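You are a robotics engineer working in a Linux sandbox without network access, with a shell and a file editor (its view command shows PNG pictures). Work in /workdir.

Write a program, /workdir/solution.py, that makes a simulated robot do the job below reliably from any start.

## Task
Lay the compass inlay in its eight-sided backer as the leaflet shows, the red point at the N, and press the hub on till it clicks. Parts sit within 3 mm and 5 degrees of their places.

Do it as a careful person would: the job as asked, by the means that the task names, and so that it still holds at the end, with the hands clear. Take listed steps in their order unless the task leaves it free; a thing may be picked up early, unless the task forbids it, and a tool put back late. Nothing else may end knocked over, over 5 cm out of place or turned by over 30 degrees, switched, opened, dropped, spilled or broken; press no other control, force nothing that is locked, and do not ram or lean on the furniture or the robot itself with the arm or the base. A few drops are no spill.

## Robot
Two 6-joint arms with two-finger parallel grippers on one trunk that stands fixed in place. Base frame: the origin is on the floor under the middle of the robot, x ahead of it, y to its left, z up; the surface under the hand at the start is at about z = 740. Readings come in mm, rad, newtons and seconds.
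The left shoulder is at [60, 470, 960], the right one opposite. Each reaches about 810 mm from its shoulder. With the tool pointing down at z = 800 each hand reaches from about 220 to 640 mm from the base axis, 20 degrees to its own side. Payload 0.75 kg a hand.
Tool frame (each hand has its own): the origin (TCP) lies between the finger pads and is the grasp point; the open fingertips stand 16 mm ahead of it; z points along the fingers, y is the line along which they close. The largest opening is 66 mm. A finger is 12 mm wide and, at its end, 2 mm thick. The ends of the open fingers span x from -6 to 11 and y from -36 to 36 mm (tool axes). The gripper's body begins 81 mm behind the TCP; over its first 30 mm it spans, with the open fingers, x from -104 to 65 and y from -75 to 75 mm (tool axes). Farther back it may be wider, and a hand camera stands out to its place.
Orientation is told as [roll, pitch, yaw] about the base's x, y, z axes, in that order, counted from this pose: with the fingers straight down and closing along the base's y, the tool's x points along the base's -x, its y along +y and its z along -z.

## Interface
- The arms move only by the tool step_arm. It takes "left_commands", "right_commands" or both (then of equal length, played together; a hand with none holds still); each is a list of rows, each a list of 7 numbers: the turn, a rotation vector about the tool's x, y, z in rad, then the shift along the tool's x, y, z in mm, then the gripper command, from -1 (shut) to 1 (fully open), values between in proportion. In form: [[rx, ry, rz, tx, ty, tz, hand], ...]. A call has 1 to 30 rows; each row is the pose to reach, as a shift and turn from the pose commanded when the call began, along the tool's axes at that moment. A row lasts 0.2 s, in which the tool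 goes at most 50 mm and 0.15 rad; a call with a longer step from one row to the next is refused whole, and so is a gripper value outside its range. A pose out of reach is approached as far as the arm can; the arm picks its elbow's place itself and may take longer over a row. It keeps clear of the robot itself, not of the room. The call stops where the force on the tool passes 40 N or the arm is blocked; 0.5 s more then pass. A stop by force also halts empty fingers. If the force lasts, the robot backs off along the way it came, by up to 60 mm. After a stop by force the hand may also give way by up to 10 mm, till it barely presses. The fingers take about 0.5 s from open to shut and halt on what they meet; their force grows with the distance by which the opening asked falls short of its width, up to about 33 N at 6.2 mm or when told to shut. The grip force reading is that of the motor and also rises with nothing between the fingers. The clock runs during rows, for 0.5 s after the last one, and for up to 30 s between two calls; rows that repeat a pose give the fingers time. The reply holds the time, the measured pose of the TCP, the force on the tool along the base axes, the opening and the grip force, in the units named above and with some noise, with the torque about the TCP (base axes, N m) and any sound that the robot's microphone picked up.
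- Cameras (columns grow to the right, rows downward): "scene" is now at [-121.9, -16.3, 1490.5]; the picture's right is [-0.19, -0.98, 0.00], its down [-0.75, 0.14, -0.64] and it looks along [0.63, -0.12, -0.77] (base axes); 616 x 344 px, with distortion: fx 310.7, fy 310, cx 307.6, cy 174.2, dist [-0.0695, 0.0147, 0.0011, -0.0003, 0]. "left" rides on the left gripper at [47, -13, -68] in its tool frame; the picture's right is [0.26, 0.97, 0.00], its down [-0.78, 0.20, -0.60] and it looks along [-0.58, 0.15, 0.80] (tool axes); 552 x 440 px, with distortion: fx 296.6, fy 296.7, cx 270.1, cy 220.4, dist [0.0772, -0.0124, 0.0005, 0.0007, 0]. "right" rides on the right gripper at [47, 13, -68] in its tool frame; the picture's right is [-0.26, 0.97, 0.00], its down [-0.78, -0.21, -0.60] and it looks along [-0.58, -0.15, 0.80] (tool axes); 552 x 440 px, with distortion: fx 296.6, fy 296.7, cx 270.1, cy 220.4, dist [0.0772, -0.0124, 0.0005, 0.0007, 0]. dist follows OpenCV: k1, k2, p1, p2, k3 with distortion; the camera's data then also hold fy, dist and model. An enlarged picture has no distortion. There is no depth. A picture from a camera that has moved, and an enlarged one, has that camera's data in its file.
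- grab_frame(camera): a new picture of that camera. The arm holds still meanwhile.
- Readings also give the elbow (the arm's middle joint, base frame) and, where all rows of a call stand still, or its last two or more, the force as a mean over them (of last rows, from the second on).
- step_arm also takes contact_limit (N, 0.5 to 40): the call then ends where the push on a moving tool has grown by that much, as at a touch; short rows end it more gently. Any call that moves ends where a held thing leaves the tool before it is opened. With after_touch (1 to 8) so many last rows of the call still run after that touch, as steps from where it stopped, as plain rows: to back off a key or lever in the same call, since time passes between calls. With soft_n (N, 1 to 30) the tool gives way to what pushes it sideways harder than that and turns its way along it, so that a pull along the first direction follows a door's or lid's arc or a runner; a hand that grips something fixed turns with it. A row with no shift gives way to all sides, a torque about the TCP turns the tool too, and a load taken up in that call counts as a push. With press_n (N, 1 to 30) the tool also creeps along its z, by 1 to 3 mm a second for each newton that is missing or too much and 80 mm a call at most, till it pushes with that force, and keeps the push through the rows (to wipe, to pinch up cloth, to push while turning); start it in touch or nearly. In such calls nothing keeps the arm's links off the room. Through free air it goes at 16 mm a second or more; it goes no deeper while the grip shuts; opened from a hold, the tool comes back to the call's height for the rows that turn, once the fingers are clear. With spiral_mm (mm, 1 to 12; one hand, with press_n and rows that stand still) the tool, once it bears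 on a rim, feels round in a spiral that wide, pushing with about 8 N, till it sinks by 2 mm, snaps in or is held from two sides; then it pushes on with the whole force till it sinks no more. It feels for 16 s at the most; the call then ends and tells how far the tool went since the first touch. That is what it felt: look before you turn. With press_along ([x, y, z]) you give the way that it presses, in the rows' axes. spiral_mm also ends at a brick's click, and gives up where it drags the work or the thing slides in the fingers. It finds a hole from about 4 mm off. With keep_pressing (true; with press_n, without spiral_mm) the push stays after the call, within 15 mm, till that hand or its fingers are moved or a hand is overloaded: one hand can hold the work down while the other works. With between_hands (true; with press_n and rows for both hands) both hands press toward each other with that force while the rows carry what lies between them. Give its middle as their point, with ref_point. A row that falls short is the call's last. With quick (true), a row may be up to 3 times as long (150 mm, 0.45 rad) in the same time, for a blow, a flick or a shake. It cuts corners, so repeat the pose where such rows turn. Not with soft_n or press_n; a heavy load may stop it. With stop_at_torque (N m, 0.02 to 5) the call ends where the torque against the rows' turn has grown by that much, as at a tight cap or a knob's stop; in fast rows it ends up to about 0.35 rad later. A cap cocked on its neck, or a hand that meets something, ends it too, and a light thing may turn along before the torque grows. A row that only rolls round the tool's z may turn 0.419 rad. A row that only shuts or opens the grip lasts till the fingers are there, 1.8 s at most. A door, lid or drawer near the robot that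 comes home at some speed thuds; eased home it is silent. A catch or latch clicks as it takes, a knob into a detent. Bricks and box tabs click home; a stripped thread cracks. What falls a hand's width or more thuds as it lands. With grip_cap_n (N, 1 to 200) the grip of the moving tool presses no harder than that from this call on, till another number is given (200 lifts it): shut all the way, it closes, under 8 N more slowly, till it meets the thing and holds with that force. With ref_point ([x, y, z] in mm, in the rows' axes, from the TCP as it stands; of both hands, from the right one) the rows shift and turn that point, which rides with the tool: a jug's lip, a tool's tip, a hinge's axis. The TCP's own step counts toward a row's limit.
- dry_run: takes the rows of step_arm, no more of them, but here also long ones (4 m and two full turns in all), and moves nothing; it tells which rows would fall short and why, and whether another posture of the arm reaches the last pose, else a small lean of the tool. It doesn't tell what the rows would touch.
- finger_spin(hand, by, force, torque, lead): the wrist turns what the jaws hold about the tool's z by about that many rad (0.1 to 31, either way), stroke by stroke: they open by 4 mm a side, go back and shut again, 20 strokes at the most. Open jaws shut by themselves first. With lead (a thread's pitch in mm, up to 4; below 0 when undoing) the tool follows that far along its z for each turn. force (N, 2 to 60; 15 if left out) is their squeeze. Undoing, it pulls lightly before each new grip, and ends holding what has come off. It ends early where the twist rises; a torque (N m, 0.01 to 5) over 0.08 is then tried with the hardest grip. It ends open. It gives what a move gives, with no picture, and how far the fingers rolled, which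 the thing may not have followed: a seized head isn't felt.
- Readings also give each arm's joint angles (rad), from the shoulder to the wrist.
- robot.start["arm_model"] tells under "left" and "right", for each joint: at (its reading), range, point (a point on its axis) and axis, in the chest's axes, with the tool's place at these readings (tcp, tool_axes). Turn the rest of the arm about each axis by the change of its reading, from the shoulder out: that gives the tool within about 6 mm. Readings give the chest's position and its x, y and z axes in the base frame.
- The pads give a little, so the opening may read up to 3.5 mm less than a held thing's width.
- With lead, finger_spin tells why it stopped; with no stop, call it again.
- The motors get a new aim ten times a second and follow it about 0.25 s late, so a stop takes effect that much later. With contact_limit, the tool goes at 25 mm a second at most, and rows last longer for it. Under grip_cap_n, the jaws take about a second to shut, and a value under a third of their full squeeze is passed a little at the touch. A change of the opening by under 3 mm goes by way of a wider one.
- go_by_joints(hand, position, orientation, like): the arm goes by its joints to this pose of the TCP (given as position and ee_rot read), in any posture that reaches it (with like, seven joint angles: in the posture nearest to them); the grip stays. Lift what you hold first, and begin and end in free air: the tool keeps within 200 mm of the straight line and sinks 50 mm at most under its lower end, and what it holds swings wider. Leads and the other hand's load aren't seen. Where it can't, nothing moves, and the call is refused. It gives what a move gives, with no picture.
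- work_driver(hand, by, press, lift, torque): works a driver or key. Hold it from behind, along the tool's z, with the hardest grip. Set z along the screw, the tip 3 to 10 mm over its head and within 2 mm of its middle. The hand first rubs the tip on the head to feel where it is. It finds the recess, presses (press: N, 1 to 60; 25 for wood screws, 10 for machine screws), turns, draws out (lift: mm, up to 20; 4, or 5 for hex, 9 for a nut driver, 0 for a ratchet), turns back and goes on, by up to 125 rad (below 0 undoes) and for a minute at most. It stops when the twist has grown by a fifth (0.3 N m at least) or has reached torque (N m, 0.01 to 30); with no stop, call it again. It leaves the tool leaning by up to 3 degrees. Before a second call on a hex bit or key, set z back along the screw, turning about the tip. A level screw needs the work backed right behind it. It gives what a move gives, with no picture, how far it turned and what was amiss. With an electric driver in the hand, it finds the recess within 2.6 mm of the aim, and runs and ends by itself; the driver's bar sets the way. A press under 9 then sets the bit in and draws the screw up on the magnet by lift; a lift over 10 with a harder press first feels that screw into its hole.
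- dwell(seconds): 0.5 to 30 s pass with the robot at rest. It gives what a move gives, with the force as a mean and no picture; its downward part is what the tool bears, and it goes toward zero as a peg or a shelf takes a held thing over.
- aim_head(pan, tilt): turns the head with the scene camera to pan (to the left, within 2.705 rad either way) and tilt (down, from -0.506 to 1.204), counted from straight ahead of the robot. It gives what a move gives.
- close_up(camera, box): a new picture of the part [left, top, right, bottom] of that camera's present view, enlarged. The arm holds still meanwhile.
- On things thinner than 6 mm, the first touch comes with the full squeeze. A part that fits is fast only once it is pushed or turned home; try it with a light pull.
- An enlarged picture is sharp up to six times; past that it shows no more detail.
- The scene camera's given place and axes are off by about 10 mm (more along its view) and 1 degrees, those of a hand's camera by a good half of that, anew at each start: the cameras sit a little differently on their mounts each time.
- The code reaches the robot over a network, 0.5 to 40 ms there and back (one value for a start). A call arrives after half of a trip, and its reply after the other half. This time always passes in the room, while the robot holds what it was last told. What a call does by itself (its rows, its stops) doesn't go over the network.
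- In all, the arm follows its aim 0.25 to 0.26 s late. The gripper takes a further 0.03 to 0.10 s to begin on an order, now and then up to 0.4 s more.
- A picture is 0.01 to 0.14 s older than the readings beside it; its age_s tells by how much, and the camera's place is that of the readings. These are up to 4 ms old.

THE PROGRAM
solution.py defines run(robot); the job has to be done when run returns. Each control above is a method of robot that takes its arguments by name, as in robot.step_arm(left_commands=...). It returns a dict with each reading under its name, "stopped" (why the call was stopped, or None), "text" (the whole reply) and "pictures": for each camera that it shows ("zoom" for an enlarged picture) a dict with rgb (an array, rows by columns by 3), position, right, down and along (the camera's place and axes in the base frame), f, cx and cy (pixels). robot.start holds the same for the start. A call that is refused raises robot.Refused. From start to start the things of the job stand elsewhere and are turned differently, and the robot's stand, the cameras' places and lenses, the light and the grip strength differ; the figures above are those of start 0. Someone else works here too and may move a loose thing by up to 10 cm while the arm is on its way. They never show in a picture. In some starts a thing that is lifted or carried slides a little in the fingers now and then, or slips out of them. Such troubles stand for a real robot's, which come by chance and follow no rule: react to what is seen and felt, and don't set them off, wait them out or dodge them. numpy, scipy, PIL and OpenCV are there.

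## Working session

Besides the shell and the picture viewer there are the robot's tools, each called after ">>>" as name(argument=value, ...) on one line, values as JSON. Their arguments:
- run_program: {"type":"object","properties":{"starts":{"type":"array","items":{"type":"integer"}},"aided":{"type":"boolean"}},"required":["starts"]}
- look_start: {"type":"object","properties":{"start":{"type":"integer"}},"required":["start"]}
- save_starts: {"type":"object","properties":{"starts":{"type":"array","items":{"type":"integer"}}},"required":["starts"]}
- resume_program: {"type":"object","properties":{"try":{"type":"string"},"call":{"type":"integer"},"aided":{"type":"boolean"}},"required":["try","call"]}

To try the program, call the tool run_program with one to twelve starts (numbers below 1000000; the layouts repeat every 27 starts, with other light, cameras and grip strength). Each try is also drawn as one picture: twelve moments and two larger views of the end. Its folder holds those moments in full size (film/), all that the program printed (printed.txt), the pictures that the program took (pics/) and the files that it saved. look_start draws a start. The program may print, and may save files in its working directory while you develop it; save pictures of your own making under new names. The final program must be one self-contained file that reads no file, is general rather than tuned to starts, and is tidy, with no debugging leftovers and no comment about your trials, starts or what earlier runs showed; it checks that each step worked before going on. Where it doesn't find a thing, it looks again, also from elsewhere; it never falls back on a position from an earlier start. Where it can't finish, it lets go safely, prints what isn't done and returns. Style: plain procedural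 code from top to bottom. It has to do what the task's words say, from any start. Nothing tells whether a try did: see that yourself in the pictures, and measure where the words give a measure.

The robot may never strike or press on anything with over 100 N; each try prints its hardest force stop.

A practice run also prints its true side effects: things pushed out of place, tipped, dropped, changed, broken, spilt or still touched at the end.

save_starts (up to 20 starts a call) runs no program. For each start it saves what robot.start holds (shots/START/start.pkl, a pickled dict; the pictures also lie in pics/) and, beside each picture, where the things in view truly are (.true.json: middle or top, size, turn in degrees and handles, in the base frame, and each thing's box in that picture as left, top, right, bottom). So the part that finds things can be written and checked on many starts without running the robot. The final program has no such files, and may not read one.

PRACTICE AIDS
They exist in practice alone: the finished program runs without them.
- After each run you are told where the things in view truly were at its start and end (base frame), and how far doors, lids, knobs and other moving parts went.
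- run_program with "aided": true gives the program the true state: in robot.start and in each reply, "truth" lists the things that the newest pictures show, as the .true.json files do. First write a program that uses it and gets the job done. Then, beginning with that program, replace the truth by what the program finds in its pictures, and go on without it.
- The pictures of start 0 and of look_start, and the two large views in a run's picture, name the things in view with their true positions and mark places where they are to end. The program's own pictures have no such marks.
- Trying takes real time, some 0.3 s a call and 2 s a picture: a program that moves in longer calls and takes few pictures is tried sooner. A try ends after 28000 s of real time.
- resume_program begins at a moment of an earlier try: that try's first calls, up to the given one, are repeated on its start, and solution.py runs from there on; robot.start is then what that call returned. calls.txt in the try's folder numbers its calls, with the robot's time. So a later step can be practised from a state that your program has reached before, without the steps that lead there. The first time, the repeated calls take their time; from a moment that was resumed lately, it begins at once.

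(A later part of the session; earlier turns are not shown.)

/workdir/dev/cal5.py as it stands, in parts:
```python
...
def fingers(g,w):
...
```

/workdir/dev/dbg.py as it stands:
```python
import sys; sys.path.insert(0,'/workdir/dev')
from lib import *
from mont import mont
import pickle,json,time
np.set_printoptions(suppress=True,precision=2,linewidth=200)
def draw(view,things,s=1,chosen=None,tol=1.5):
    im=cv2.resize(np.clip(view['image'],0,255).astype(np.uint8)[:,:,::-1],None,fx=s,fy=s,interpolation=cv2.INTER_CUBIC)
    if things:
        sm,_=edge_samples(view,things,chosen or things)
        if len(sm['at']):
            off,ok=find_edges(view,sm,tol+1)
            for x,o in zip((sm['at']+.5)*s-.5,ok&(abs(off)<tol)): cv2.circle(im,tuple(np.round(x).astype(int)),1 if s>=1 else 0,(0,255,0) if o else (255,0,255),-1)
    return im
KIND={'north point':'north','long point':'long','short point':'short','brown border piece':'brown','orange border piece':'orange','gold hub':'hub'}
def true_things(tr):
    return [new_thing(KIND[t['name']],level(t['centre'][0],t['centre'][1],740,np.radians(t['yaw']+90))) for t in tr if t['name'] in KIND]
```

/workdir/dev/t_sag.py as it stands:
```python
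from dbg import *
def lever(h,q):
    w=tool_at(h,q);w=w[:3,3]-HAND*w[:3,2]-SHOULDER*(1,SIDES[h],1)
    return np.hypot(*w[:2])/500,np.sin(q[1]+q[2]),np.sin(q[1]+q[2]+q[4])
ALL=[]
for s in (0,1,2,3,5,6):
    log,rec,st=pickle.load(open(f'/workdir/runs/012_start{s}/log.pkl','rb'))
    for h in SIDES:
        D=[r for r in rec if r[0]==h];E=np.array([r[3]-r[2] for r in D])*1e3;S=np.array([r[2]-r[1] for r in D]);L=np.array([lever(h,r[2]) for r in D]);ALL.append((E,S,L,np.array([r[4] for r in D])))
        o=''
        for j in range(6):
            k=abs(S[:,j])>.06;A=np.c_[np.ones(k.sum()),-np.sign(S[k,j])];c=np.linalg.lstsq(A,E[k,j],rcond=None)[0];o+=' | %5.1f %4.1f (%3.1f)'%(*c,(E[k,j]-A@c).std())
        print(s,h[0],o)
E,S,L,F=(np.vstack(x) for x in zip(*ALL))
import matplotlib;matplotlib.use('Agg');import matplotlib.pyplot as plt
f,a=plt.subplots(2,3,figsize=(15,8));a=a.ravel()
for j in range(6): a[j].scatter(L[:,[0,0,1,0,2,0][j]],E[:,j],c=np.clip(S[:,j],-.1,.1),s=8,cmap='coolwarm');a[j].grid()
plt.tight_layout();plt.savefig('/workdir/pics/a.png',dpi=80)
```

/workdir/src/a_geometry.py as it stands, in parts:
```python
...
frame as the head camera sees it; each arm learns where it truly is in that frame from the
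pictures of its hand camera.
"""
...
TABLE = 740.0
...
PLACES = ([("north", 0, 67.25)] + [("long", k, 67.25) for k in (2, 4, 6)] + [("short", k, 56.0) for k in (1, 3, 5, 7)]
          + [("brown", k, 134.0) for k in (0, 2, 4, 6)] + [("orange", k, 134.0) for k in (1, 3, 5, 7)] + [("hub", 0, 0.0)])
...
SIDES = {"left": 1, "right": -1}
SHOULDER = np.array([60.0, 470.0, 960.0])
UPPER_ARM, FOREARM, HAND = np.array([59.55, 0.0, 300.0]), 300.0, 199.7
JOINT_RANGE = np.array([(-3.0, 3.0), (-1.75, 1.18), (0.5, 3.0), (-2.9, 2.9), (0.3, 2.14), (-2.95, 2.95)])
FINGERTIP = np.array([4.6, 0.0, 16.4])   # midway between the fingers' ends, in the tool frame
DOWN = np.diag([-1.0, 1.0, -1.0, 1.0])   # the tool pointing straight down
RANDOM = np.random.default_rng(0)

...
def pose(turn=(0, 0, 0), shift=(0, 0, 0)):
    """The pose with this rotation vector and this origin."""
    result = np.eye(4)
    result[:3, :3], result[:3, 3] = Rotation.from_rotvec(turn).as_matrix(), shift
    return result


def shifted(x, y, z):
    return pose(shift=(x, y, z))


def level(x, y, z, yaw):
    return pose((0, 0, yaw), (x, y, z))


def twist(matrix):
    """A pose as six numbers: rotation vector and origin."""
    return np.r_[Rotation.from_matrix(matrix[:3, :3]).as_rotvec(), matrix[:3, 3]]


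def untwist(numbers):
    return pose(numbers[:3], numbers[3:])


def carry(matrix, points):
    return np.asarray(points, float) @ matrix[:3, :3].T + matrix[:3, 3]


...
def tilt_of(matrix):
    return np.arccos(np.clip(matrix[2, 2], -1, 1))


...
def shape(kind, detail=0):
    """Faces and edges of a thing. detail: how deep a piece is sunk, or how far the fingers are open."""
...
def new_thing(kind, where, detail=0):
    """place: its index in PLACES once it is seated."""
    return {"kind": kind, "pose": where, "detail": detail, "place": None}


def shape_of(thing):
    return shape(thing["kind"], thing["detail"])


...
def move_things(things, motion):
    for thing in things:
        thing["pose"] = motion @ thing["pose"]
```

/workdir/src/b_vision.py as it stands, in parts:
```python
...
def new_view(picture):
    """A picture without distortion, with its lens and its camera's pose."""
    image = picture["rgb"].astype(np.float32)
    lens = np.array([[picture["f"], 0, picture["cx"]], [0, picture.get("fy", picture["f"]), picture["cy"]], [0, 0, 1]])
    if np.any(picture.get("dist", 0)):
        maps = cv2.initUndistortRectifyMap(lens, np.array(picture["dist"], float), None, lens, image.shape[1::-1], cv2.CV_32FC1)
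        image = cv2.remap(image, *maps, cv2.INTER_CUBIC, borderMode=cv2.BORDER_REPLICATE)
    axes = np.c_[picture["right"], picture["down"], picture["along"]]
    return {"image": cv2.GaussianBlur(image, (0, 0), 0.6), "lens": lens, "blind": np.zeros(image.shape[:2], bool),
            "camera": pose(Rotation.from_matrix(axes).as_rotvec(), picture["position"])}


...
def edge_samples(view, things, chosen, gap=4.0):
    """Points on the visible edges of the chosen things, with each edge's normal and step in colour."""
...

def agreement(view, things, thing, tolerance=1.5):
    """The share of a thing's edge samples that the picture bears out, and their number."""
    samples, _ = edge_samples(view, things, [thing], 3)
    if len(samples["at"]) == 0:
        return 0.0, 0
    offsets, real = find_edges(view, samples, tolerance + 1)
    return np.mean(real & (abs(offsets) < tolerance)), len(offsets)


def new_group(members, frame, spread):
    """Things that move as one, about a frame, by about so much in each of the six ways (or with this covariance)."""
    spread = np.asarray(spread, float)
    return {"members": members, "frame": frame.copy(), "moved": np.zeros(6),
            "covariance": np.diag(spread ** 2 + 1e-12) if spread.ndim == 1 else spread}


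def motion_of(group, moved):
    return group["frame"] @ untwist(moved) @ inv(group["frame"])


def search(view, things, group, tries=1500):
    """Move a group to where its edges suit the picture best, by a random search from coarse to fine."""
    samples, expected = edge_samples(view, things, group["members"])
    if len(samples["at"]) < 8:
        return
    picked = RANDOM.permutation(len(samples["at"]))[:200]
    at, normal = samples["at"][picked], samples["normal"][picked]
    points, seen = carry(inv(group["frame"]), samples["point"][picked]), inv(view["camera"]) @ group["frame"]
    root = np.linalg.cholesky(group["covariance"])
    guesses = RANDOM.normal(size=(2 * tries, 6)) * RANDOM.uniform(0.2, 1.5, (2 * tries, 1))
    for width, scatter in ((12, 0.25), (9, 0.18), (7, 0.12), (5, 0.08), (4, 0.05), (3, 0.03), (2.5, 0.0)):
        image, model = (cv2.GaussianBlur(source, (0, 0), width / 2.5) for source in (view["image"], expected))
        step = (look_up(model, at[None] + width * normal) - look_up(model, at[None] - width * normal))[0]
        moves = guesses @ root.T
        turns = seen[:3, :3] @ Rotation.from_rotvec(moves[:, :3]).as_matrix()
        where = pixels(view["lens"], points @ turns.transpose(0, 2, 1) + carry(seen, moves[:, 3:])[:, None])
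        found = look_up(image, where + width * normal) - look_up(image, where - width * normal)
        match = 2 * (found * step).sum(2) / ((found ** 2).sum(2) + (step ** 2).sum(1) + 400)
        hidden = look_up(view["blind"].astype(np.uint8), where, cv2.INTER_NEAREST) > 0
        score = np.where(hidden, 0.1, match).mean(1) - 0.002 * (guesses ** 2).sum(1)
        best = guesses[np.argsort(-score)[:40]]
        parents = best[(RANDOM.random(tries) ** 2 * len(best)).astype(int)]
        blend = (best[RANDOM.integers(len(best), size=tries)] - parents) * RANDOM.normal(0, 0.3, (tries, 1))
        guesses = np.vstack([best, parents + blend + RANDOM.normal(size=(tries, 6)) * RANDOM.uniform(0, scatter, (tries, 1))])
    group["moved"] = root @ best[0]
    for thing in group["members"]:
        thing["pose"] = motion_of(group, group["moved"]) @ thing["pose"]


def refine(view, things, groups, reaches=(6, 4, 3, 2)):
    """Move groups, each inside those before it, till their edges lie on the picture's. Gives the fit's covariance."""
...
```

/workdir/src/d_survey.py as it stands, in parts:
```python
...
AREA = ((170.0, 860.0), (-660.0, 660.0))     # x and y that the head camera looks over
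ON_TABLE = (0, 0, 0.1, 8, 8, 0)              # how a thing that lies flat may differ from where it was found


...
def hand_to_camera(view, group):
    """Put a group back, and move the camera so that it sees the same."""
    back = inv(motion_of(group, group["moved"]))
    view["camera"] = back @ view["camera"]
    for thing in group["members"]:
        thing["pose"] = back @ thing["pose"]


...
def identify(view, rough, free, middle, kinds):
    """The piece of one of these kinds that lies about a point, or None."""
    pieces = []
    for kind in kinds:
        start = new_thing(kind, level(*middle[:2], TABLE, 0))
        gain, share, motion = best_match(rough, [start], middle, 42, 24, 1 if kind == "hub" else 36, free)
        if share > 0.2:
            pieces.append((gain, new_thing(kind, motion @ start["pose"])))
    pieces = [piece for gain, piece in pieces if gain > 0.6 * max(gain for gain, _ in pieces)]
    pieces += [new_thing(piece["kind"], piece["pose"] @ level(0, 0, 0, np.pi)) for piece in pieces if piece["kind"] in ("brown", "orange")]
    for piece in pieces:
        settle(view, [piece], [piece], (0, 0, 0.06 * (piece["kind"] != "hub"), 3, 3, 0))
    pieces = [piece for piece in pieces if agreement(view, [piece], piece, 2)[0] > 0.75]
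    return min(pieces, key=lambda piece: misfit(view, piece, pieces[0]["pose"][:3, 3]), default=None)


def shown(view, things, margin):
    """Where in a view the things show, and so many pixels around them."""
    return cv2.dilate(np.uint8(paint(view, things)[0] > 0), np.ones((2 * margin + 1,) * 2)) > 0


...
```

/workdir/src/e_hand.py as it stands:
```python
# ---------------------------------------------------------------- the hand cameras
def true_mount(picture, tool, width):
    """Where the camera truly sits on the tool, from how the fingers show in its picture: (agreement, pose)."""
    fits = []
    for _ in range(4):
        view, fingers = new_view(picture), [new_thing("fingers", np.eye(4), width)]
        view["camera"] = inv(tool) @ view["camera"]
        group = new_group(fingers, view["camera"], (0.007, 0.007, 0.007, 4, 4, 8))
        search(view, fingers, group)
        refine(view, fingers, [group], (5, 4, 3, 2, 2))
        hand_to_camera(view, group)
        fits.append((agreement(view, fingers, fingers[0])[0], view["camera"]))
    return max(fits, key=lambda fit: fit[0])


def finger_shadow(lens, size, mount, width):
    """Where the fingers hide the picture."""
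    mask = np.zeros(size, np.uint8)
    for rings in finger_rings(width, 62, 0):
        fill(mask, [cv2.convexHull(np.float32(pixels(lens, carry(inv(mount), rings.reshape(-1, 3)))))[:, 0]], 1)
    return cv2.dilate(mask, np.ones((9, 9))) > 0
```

View /workdir/pics/a.png

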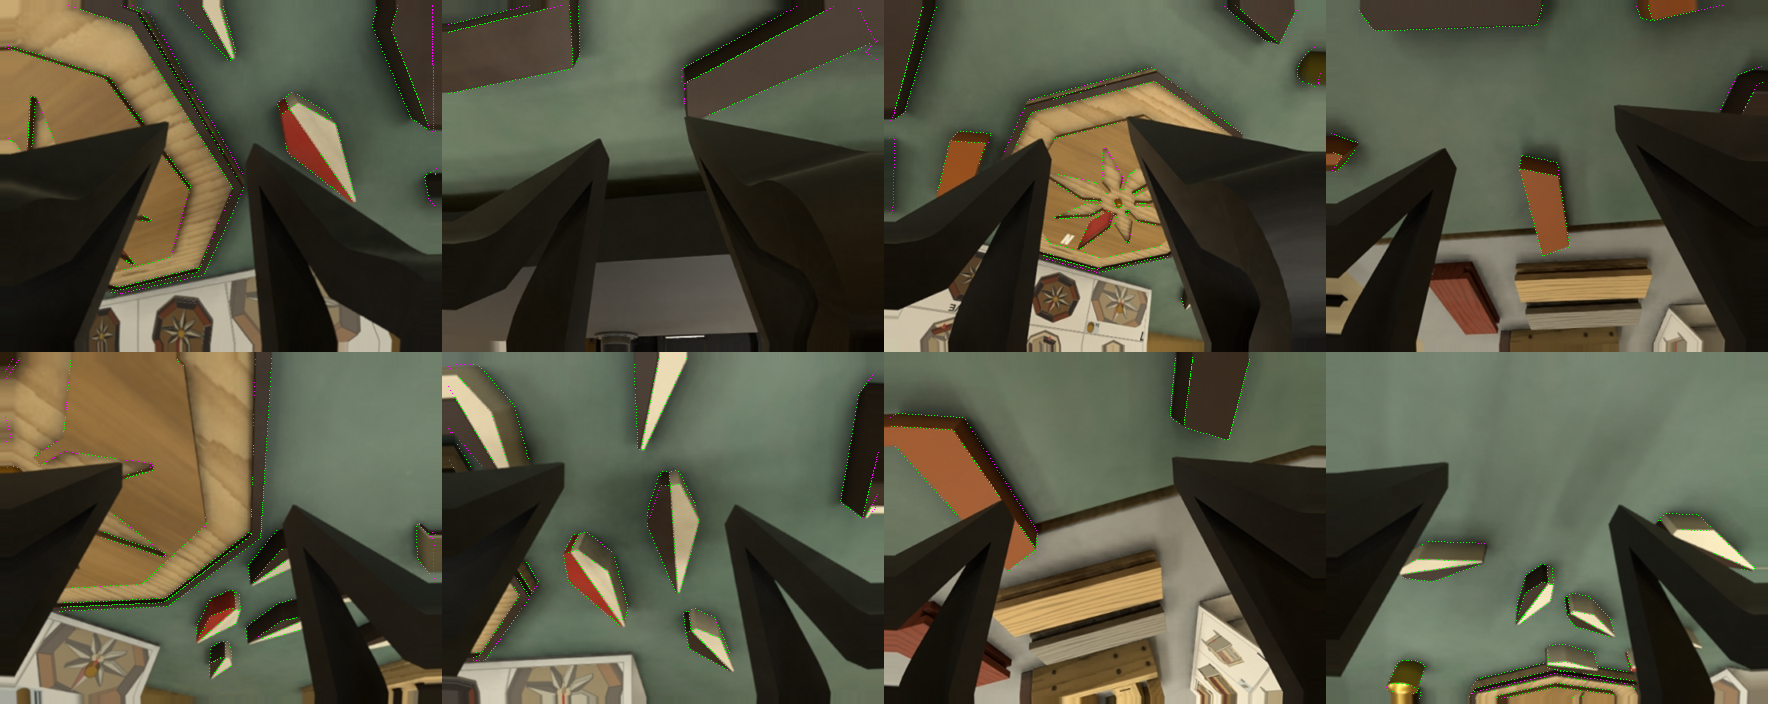

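```bash
cd /workdir/dev && python3 - <<'E' | tail -8
src=open('t_sag.py').read();exec(src[:src.index('import matplotlib')])
from scipy.optimize import least_squares
for j,l in enumerate([0,0,1,0,2,0]):
    k=abs(S[:,j])>.08;s=np.sign(S[k,j]);x=L[k,l];A=np.c_[np.ones(k.sum()),x,-s,-s*abs(x)]
    c=least_squares(lambda c:A@c-E[k,j],np.zeros(4),loss='cauchy',f_scale=2).x;r=A@c-E[k,j];print(j,c,'mad',1.48*np.median(abs(r)),x.min().round(2),x.max().round(2))
print(F.mean(0),F.std(0),abs(F).max(0))
E
```

```text
6 r  |   0.1  0.8 (2.9) |  16.5 10.8 (4.3) |   6.3  8.1 (3.0) |   0.1  2.0 (3.2) |   0.3  3.4 (4.2) |  -0.0  4.7 (3.5)
0 [-1.56  1.9   7.64 -7.91] mad 2.5220263456477365 0.49 1.16
1 [-5.18 25.43  6.71  8.85] mad 3.003430406534961 0.49 1.16
2 [-3.76 13.08 10.31 -2.97] mad 4.581979445308092 0.7 1.0
3 [0.04 0.08 2.75 0.15] mad 2.4719615994351405 0.49 1.16
4 [ -0.74  12.13   3.91 -10.45] mad 4.5098901546073575 -0.23 0.51
5 [ 0.42 -0.3   5.68 -0.85] mad 3.2348800089252046 0.49 1.16
[-0.2   0.05 -0.54] [3.55 2.12 0.89] [6.9 5.7 2.5]
```

```bash
cd /workdir/src && python3 - <<'E'
s=open('a_geometry.py').read()
s=s.replace('''    result[:3, :3], result[:3, 3] = Rotation.from_rotvec(turn).as_matrix(), shift
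''','''    result[:3, :3], result[:3, 3] = cv2.Rodrigues(np.array(turn, float))[0], shift
''')
s=s.replace('''    return pose(shift=(x, y, z))
''','''    return np.array([[1, 0, 0, x], [0, 1, 0, y], [0, 0, 1, z], [0, 0, 0, 1]], float)
''')
s=s.replace('''    """place: its index in PLACES once it is seated."""
    return {"kind": kind, "pose": where, "detail": detail, "place": None}''','''    """place: its index in PLACES once it is seated. doubt: by how much its pose may be off."""
    return {"kind": kind, "pose": where, "detail": detail, "place": None, "doubt": 1.0}''')
open('a_geometry.py','w').write(s)
s=open('b_vision.py').read()
s=s.replace('''    image = picture["rgb"].astype(np.float32)
''','''    image, blind = picture["rgb"].astype(np.float32), np.zeros(picture["rgb"].shape[:2], np.uint8)
''').replace('''borderMode=cv2.BORDER_REPLICATE)
    axes''','''borderMode=cv2.BORDER_REPLICATE)
        blind = cv2.dilate(cv2.remap(blind, *maps, cv2.INTER_NEAREST, borderValue=1), np.ones((5, 5)))
    axes''').replace('''"blind": np.zeros(image.shape[:2], bool),
            "camera": pose(Rot''','''"blind": blind > 0,
            "camera": pose(Rot''')
open('b_vision.py','w').write(s)
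E
cat > c_arm.py <<'E'
# ---------------------------------------------------------------- the arms
def link_frames(side, joints, errors=np.zeros((7, 6))):
    """The frame of each link, last the tool's. errors: how each link truly sits on the one before."""
    roll, pitch = np.array([0, 0, -SIDES[side]]), np.array([0, 1, 0])
    links = ((0, 0, 0), UPPER_ARM, (0, 0, 0), (0, 0, FOREARM), (0, 0, 0), (0, 0, HAND))
    frames = [shifted(*SHOULDER * (1, SIDES[side], 1)) @ untwist(errors[0])]
    for axis, angle, link, error in zip((roll, pitch, pitch, roll, pitch, roll), joints, links, errors[1:]):
        frames.append(frames[-1] @ pose(axis * angle) @ shifted(*link) @ untwist(error))
    return frames


def tool_at(side, joints):
    """The tool's pose as the robot reads it at these joint angles."""
    return link_frames(side, joints)[-1]


def joints_for(side, tool):
    """The joint angles for such a pose, with the elbow up; the arm is straight where the pose is too far."""
    sign, upper = SIDES[side], norm(UPPER_ARM)
    wrist = tool[:3, 3] - HAND * tool[:3, 2] - SHOULDER * (1, sign, 1)
    bearing, out, distance = np.arctan2(wrist[1], wrist[0]), np.hypot(*wrist[:2]), norm(wrist)
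    rise = np.arctan2(out, wrist[2]) - np.arccos(min(1, (upper ** 2 + distance ** 2 - FOREARM ** 2) / (2 * upper * distance)))
    fall = np.arctan2(out - upper * np.sin(rise), wrist[2] - upper * np.cos(rise))
    lift = rise - np.arctan2(UPPER_ARM[0], UPPER_ARM[2])
    rest = (pose((0, 0, bearing)) @ pose((0, fall, 0)))[:3, :3].T @ tool[:3, :3]
    return np.array([-sign * bearing, lift, fall - lift, -sign * np.arctan2(rest[1, 2], rest[0, 2]),
                     np.arccos(np.clip(rest[2, 2], -1, 1)), -sign * np.arctan2(rest[2, 1], -rest[2, 0])])


def margin_of(joints):
    """How far the joints are inside their ranges."""
    return min((joints - JOINT_RANGE[:, 0]).min(), (JOINT_RANGE[:, 1] - joints).min())


def read_tool(reply, side):
    return pose(Rotation.from_euler("xyz", reply[side + "_ee_rot"]).as_rotvec(), reply[side + "_position"]) @ DOWN


def take_readings(arm, reply):
    arm["joints"] = joints_for(arm["side"], read_tool(reply, arm["side"]))
    arm["width"], arm["heard"] = reply[arm["side"] + "_width"], arm["heard"] + reply["text"].lower()


def tool_of(arm, joints=None):
    """Where the tool truly is in the map, now or at these joint angles."""
    return arm["offset"] @ link_frames(arm["side"], arm["joints"] if joints is None else joints, arm["errors"])[-1]


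def joints_to(arm, target):
    """The joint angles at which the tool truly has this pose."""
    joints = joints_for(arm["side"], target)
    for _ in range(4):
        joints = joints_for(arm["side"], tool_at(arm["side"], joints) @ inv(tool_of(arm, joints)) @ target)
    return joints


def reaches(arm, *targets, margin=0.0):
    return all(margin_of(joints_to(arm, target)) > margin for target in targets)


def error_slopes(arm, joints):
    """The modelled tool's pose, and how each of the links' errors turns and shifts it."""
    frames, blocks = link_frames(arm["side"], joints, arm["errors"]), []
    for frame in frames:
        axes = frame[:3, :3]
        blocks.append(np.block([[axes, np.zeros((3, 3))], [np.cross(axes.T, frames[-1][:3, 3] - frame[:3, 3]).T, axes]]))
    return frames[-1], np.hstack(blocks)


def learn_errors(arm):
    """Fit the links' errors to all that the hand camera has told of the tool's pose."""
    prior = 1 / LINK_ERRORS.ravel() ** 2
    for _ in range(2):
        weights, pull = np.diag(prior), -prior * arm["errors"].ravel()
        for joints, expected, information, evidence in arm["sightings"]:
            tool, slopes = error_slopes(arm, joints)
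            apart = np.r_[twist(tool @ inv(expected))[:3], (tool - expected)[:3, 3]]
            weights, pull = weights + slopes.T @ information @ slopes, pull + slopes.T @ (evidence - information @ apart)
        arm["covariance"] = inv(weights)
        arm["errors"] = arm["errors"] + (arm["covariance"] @ pull).reshape(7, 6)


def sag_and_friction(joints):
    """By how much each joint sinks from its command, and by how much it trails it."""
    upper, fore, hand = np.sin(np.cumsum(joints[[1, 2, 4]]) + (np.arctan2(UPPER_ARM[0], UPPER_ARM[2]), 0, 0))
    lever = (norm(UPPER_ARM) * upper + FOREARM * fore) / 500
    return np.array([0, 25.4 * lever - 5.2, 9 * fore, 0, 10 * hand - 0.7, 0]) / 1000, np.array([2, 6.2 + 8.5 * lever, 7, 3, 3.3, 3.5]) / 1000


def send(arm, aims, **options):
    """Command these joint angles, one row each."""
    for first in range(0, len(aims), 30):
        part, back = aims[first:first + 30], inv(tool_at(arm["side"], arm["aim"]))
        rows = [[*twist(back @ tool_at(arm["side"], aim)), min(arm["opening"] / 33 - 1, 1)] for aim in part]
        reply = arm["robot"].step_arm(**{arm["side"] + "_commands": np.array(rows).tolist()}, **options)
        take_readings(arm, reply)
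        arm["aim"] = part[-1]
        if reply["stopped"]:
            arm["aim"] = arm["joints"] - sag_and_friction(arm["joints"])[0]
            raise RuntimeError(f"the {arm['side']} arm was stopped: {reply['stopped']}")


def follow(arm, path):
    """Take the arm through these joint angles, leading each joint by its sag and its friction."""
    aims, behind, slack = [arm["aim"]], arm["joints"], 0.002
    for joints in path:
        behind = np.clip(behind, joints - slack, joints + slack)
        sag, friction = sag_and_friction(joints)
        aim = joints - sag + friction * (joints - behind) / slack
        step = twist(inv(tool_at(arm["side"], aims[-1])) @ tool_at(arm["side"], aim))
        aims += list(np.linspace(aims[-1], aim, 2 + int(max(norm(step[:3]) / 0.135, norm(step[3:]) / 45)))[1:])
    send(arm, aims[1:])


def glide(arm, *targets, pace=8.0):
    """Move the tool in straight lines through these poses, by about so much a row."""
    path, start = [], tool_of(arm)
    for target in targets:
        step = twist(inv(start) @ target)
        rows = 1 + int(max(norm(step[:3]) * 250, norm(step[3:])) / pace)
        path += [joints_to(arm, start @ untwist(step * (row + 1) / rows)) for row in range(rows)]
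        start = target
    if min(map(margin_of, path)) < -0.09:
        raise RuntimeError(f"a move is out of the {arm['side']} arm's reach")
    follow(arm, path)


def lowest_point(arm, tool):
    """The height of the lowest part of the hand and of what it holds."""
    points = hand_points(arm["width"])
    if arm["held"]:
        points = np.vstack([points, carry(arm["grip"], shape_of(arm["held"])["starts"])])
    return carry(tool, points)[:, 2].min()


def lifted(arm, tool, height):
    """This pose, raised till the hand and what it holds are at least so high over the table."""
    return shifted(0, 0, max(0, TABLE + height - lowest_point(arm, tool))) @ tool


def travel(arm, target):
    """Rise clear of everything on the table, swing over and sink to the target."""
    if lowest_point(arm, tool_of(arm)) < TABLE + CLEAR - 6:
        glide(arm, lifted(arm, tool_of(arm), CLEAR), pace=10)
    arm["offset"] = np.eye(4)
    start, over = arm["joints"], lifted(arm, target, CLEAR)
    goal, heights, path = joints_to(arm, over), (lowest_point(arm, tool_of(arm)), lowest_point(arm, over)), []
    rows = 3 + int(max(norm((goal - start) * (17, 14, 12, 8, 8, 8)), norm((over - tool_of(arm))[:3, 3]) / 30) * 1.25)
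    for share in np.linspace(0, 1, rows + 1)[1:]:
        share = 0.6 * share + 0.4 * share ** 2 * (3 - 2 * share)
        tool = tool_of(arm, start + (goal - start) * share)
        path.append(joints_to(arm, shifted(0, 0, np.interp(share, (0, 1), heights) - lowest_point(arm, tool)) @ tool))
    follow(arm, path + [joints_to(arm, over + (target - over) * share) for share in np.linspace(0, 1, 2 + int((over - target)[2, 3] / 10))[1:]])


def set_fingers(arm, opening):
    arm["opening"] = opening
    send(arm, [arm["aim"]] * 3)


def park(arm):
    """Take the hand out of the head camera's view, to a pose whose command is known."""
    if lowest_point(arm, tool_of(arm)) < TABLE + 200:
        glide(arm, lifted(arm, tool_of(arm), CLEAR), pace=10)
        travel(arm, level(330, 330 * SIDES[arm["side"]], TABLE + 260, 0) @ DOWN)
    position = PARKED * (1, SIDES[arm["side"]], 1)
    take_readings(arm, arm["robot"].go_by_joints(hand=arm["side"], position=position.tolist(), orientation=[0, 0, 0]))
    arm["aim"], arm["parked"] = joints_for(arm["side"], shifted(*position) @ DOWN), True


E
cat >> e_hand.py <<'E'
def new_arm(robot, side):
    arm = {"robot": robot, "side": side, "opening": 66.0, "heard": "", "held": None, "grip": None, "parked": False,
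           "errors": np.zeros((7, 6)), "covariance": np.diag(LINK_ERRORS.ravel() ** 2), "sightings": [], "offset": np.eye(4)}
    take_readings(arm, robot.start)
    arm["aim"], arm["mount"] = arm["joints"], None
    return arm


def assembly_of(world):
    return [thing for thing in world["things"] if thing["kind"] == "backer" or thing["place"] is not None]


def loose_in(world):
    return [thing for thing in world["things"] if thing["kind"] != "backer" and thing["place"] is None]


def spread_of(thing, doubt):
    """In which ways, and how far, a thing's pose may be off."""
    turn = doubt / {"backer": 150, "hub": np.inf}.get(thing["kind"], 40)
    if thing["kind"] == "backer" or lies_flat(thing):
        return 0, 0, turn, doubt, doubt, 0
    return doubt / 30, doubt / 30, turn, doubt, doubt, doubt


def lies_flat(thing):
    return tilt_of(thing["pose"]) < 1e-3 and abs(thing["pose"][2, 3] - TABLE) < 0.1


def group_of(members, doubt):
    return new_group(members, shifted(*members[0]["pose"][:3, 3]), spread_of(members[0], doubt))


def fit_again(view, things, members, doubt):
    """Seek things that aren't where they were thought to be. They stay as they were if they aren't found."""
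    before = [thing["pose"] for thing in members]
    for _ in range(2):
        group = group_of(members, doubt)
        search(view, things, group)
        refine(view, things, [group])
        if agreement(view, things, members)[0] > FITS:
            return True
        for thing, old in zip(members, before):
            thing["pose"] = old
    return False


def fit_held(view, arm, things):
    """Measure how the held piece sits in the fingers."""
    piece, tool = arm["held"], view["camera"] @ inv(arm["mount"])
    spin = piece["kind"] != "hub"
    for spread in ((0.03, 0.06, 0.02 * spin, 2, 1, 2), (0.15, 0.3, 0.15 * spin, 8, 2, 6), (0.3, 0.5, 0.3 * spin, 15, 3, 8)):
        piece["pose"] = tool @ arm["grip"]
        group = new_group([piece], tool @ shifted(*FINGERTIP), spread)
        search(view, things + [piece], group)
        refine(view, things + [piece], [group])
        share, count = agreement(view, things + [piece], [piece])
        if share > FITS and count > 30:
            arm["grip"] = inv(tool) @ piece["pose"]
            return True
    piece["pose"] = tool @ arm["grip"]
    return False


def look(world, arm):
    """Take a picture with the hand camera, and correct by it the arm, what it holds and the things in view."""
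    view = new_view(world["robot"].grab_frame(camera=arm["side"])["pictures"][arm["side"]])
    arm["offset"] = np.eye(4)
    expected, slopes = error_slopes(arm, arm["joints"])
    view["camera"] = expected @ arm["mount"]
    view["blind"] |= finger_shadow(view["lens"], view["blind"].shape, arm["mount"], arm["width"])
    things = [thing for thing in world["things"] if thing is not arm["held"]]
    if arm["held"]:
        view["holds"] = fit_held(view, arm, things)
        view["clear"], view["blind"] = view["blind"], view["blind"] | shown(view, [arm["held"]], 5)
    prior = 2 * slopes @ arm["covariance"] @ slopes.T + np.diag([0.005] * 3 + [0.8] * 3) ** 2
    whole = new_group(things, shifted(*expected[:3, 3]), prior)
    search(view, things, whole)
    owners = edge_samples(view, things, things)[0]["owner"]
    seen = [thing for index, thing in enumerate(things) if (owners == index).sum() > 10]
    sets = [[thing] for thing in loose_in(world) if any(thing is other for other in seen)] + [assembly_of(world)]
    spread = refine(view, things, [whole] + [group_of(members, members[0]["doubt"]) for members in sets], (8, 6, 4, 3, 2, 2))[:6, :6]
    hand_to_camera(view, whole)
    view["found"], good = [], 0
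    for members in sets:
        share, count = agreement(view, things, members)
        if count > 25 and (share > FITS or fit_again(view, things, members, 8)):
            view["found"].append(members[0])
            members[0]["doubt"], good = 1.0, good + count * (share > FITS)
        elif count > 80:
            world["stale"] = True
    if good > 100:
        add_sighting(arm, expected, view["camera"] @ inv(arm["mount"]), prior, spread)
    arm["offset"] = view["camera"] @ inv(arm["mount"]) @ inv(tool_of(arm))
    return view


def add_sighting(arm, expected, found, prior, spread):
    """Keep what a picture told of the tool's pose beyond what was expected of it."""
    information = inv(spread) - inv(prior)
    evidence = inv(spread) @ np.r_[twist(found @ inv(expected))[:3], (found - expected)[:3, 3]]
    blur = inv(np.eye(6) + information @ np.diag([0.003] * 3 + [0.5] * 3) ** 2)
    arm["sightings"].append((arm["joints"], expected, blur @ information, blur @ evidence))
    learn_errors(arm)


def sees(view, thing):
    return any(thing is other for other in view["found"])


E
python3 - <<'E'
s=open('b_vision.py').read()
s=s.replace('''def agreement(view, things, thing, tolerance=1.5):
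    """The share of a thing's edge samples that the picture bears out, and their number."""
    samples, _ = edge_samples(view, things, [thing], 3)''','''def agreement(view, things, chosen, tolerance=2.0):
    """The share of the chosen things' edge samples that the picture bears out, and their number."""
    samples, _ = edge_samples(view, things, chosen, 3)''')
s=s.replace('''    for thing in group["members"]:
        thing["pose"] = motion_of(group, group["moved"]) @ thing["pose"]
''','''    move_things(group["members"], motion_of(group, group["moved"]))
''')
open('b_vision.py','w').write(s)
s=open('d_survey.py').read()
s=s.replace('agreement(view, [piece], piece, 2)','agreement(view, [piece], [piece])').replace('''    for thing in group["members"]:
        thing["pose"] = back @ thing["pose"]
''','''    move_things(group["members"], back)
''').replace('ON_TABLE = (0, 0, 0.1, 8, 8, 0)              # how a thing that lies flat may differ from where it was found\n','')
open('d_survey.py','w').write(s)
s=open('e_hand.py').read()
s=s.replace('agreement(view, fingers, fingers[0])','agreement(view, fingers, fingers, 1.5)')
open('e_hand.py','w').write(s)
s=open('a_geometry.py').read()
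s=s.replace('''RANDOM =''','''# How far each link may sit off its drawing; the first one also takes up the map's offset.
LINK_ERRORS = np.array([(0.015, 0.015, 0.025, 15, 15, 5)] + [(0.015, 0.015, 0.015, 3, 3, 3)] * 3
                       + [(0.035, 0.035, 0.035, 7, 7, 4)] + [(0.015, 0.015, 0.015, 3, 3, 3)] + [(0.02, 0.02, 0.04, 2, 2, 2)])
PARKED = np.array([270.0, 600.0, 1050.0])
CLEAR = 52.0                             # a hand and its load travel this high over the table
FITS = 0.65                              # a thing is found where a picture shows this share of its edges
RANDOM =''')
open('a_geometry.py','w').write(s)
E
```

```text
(no output)
```

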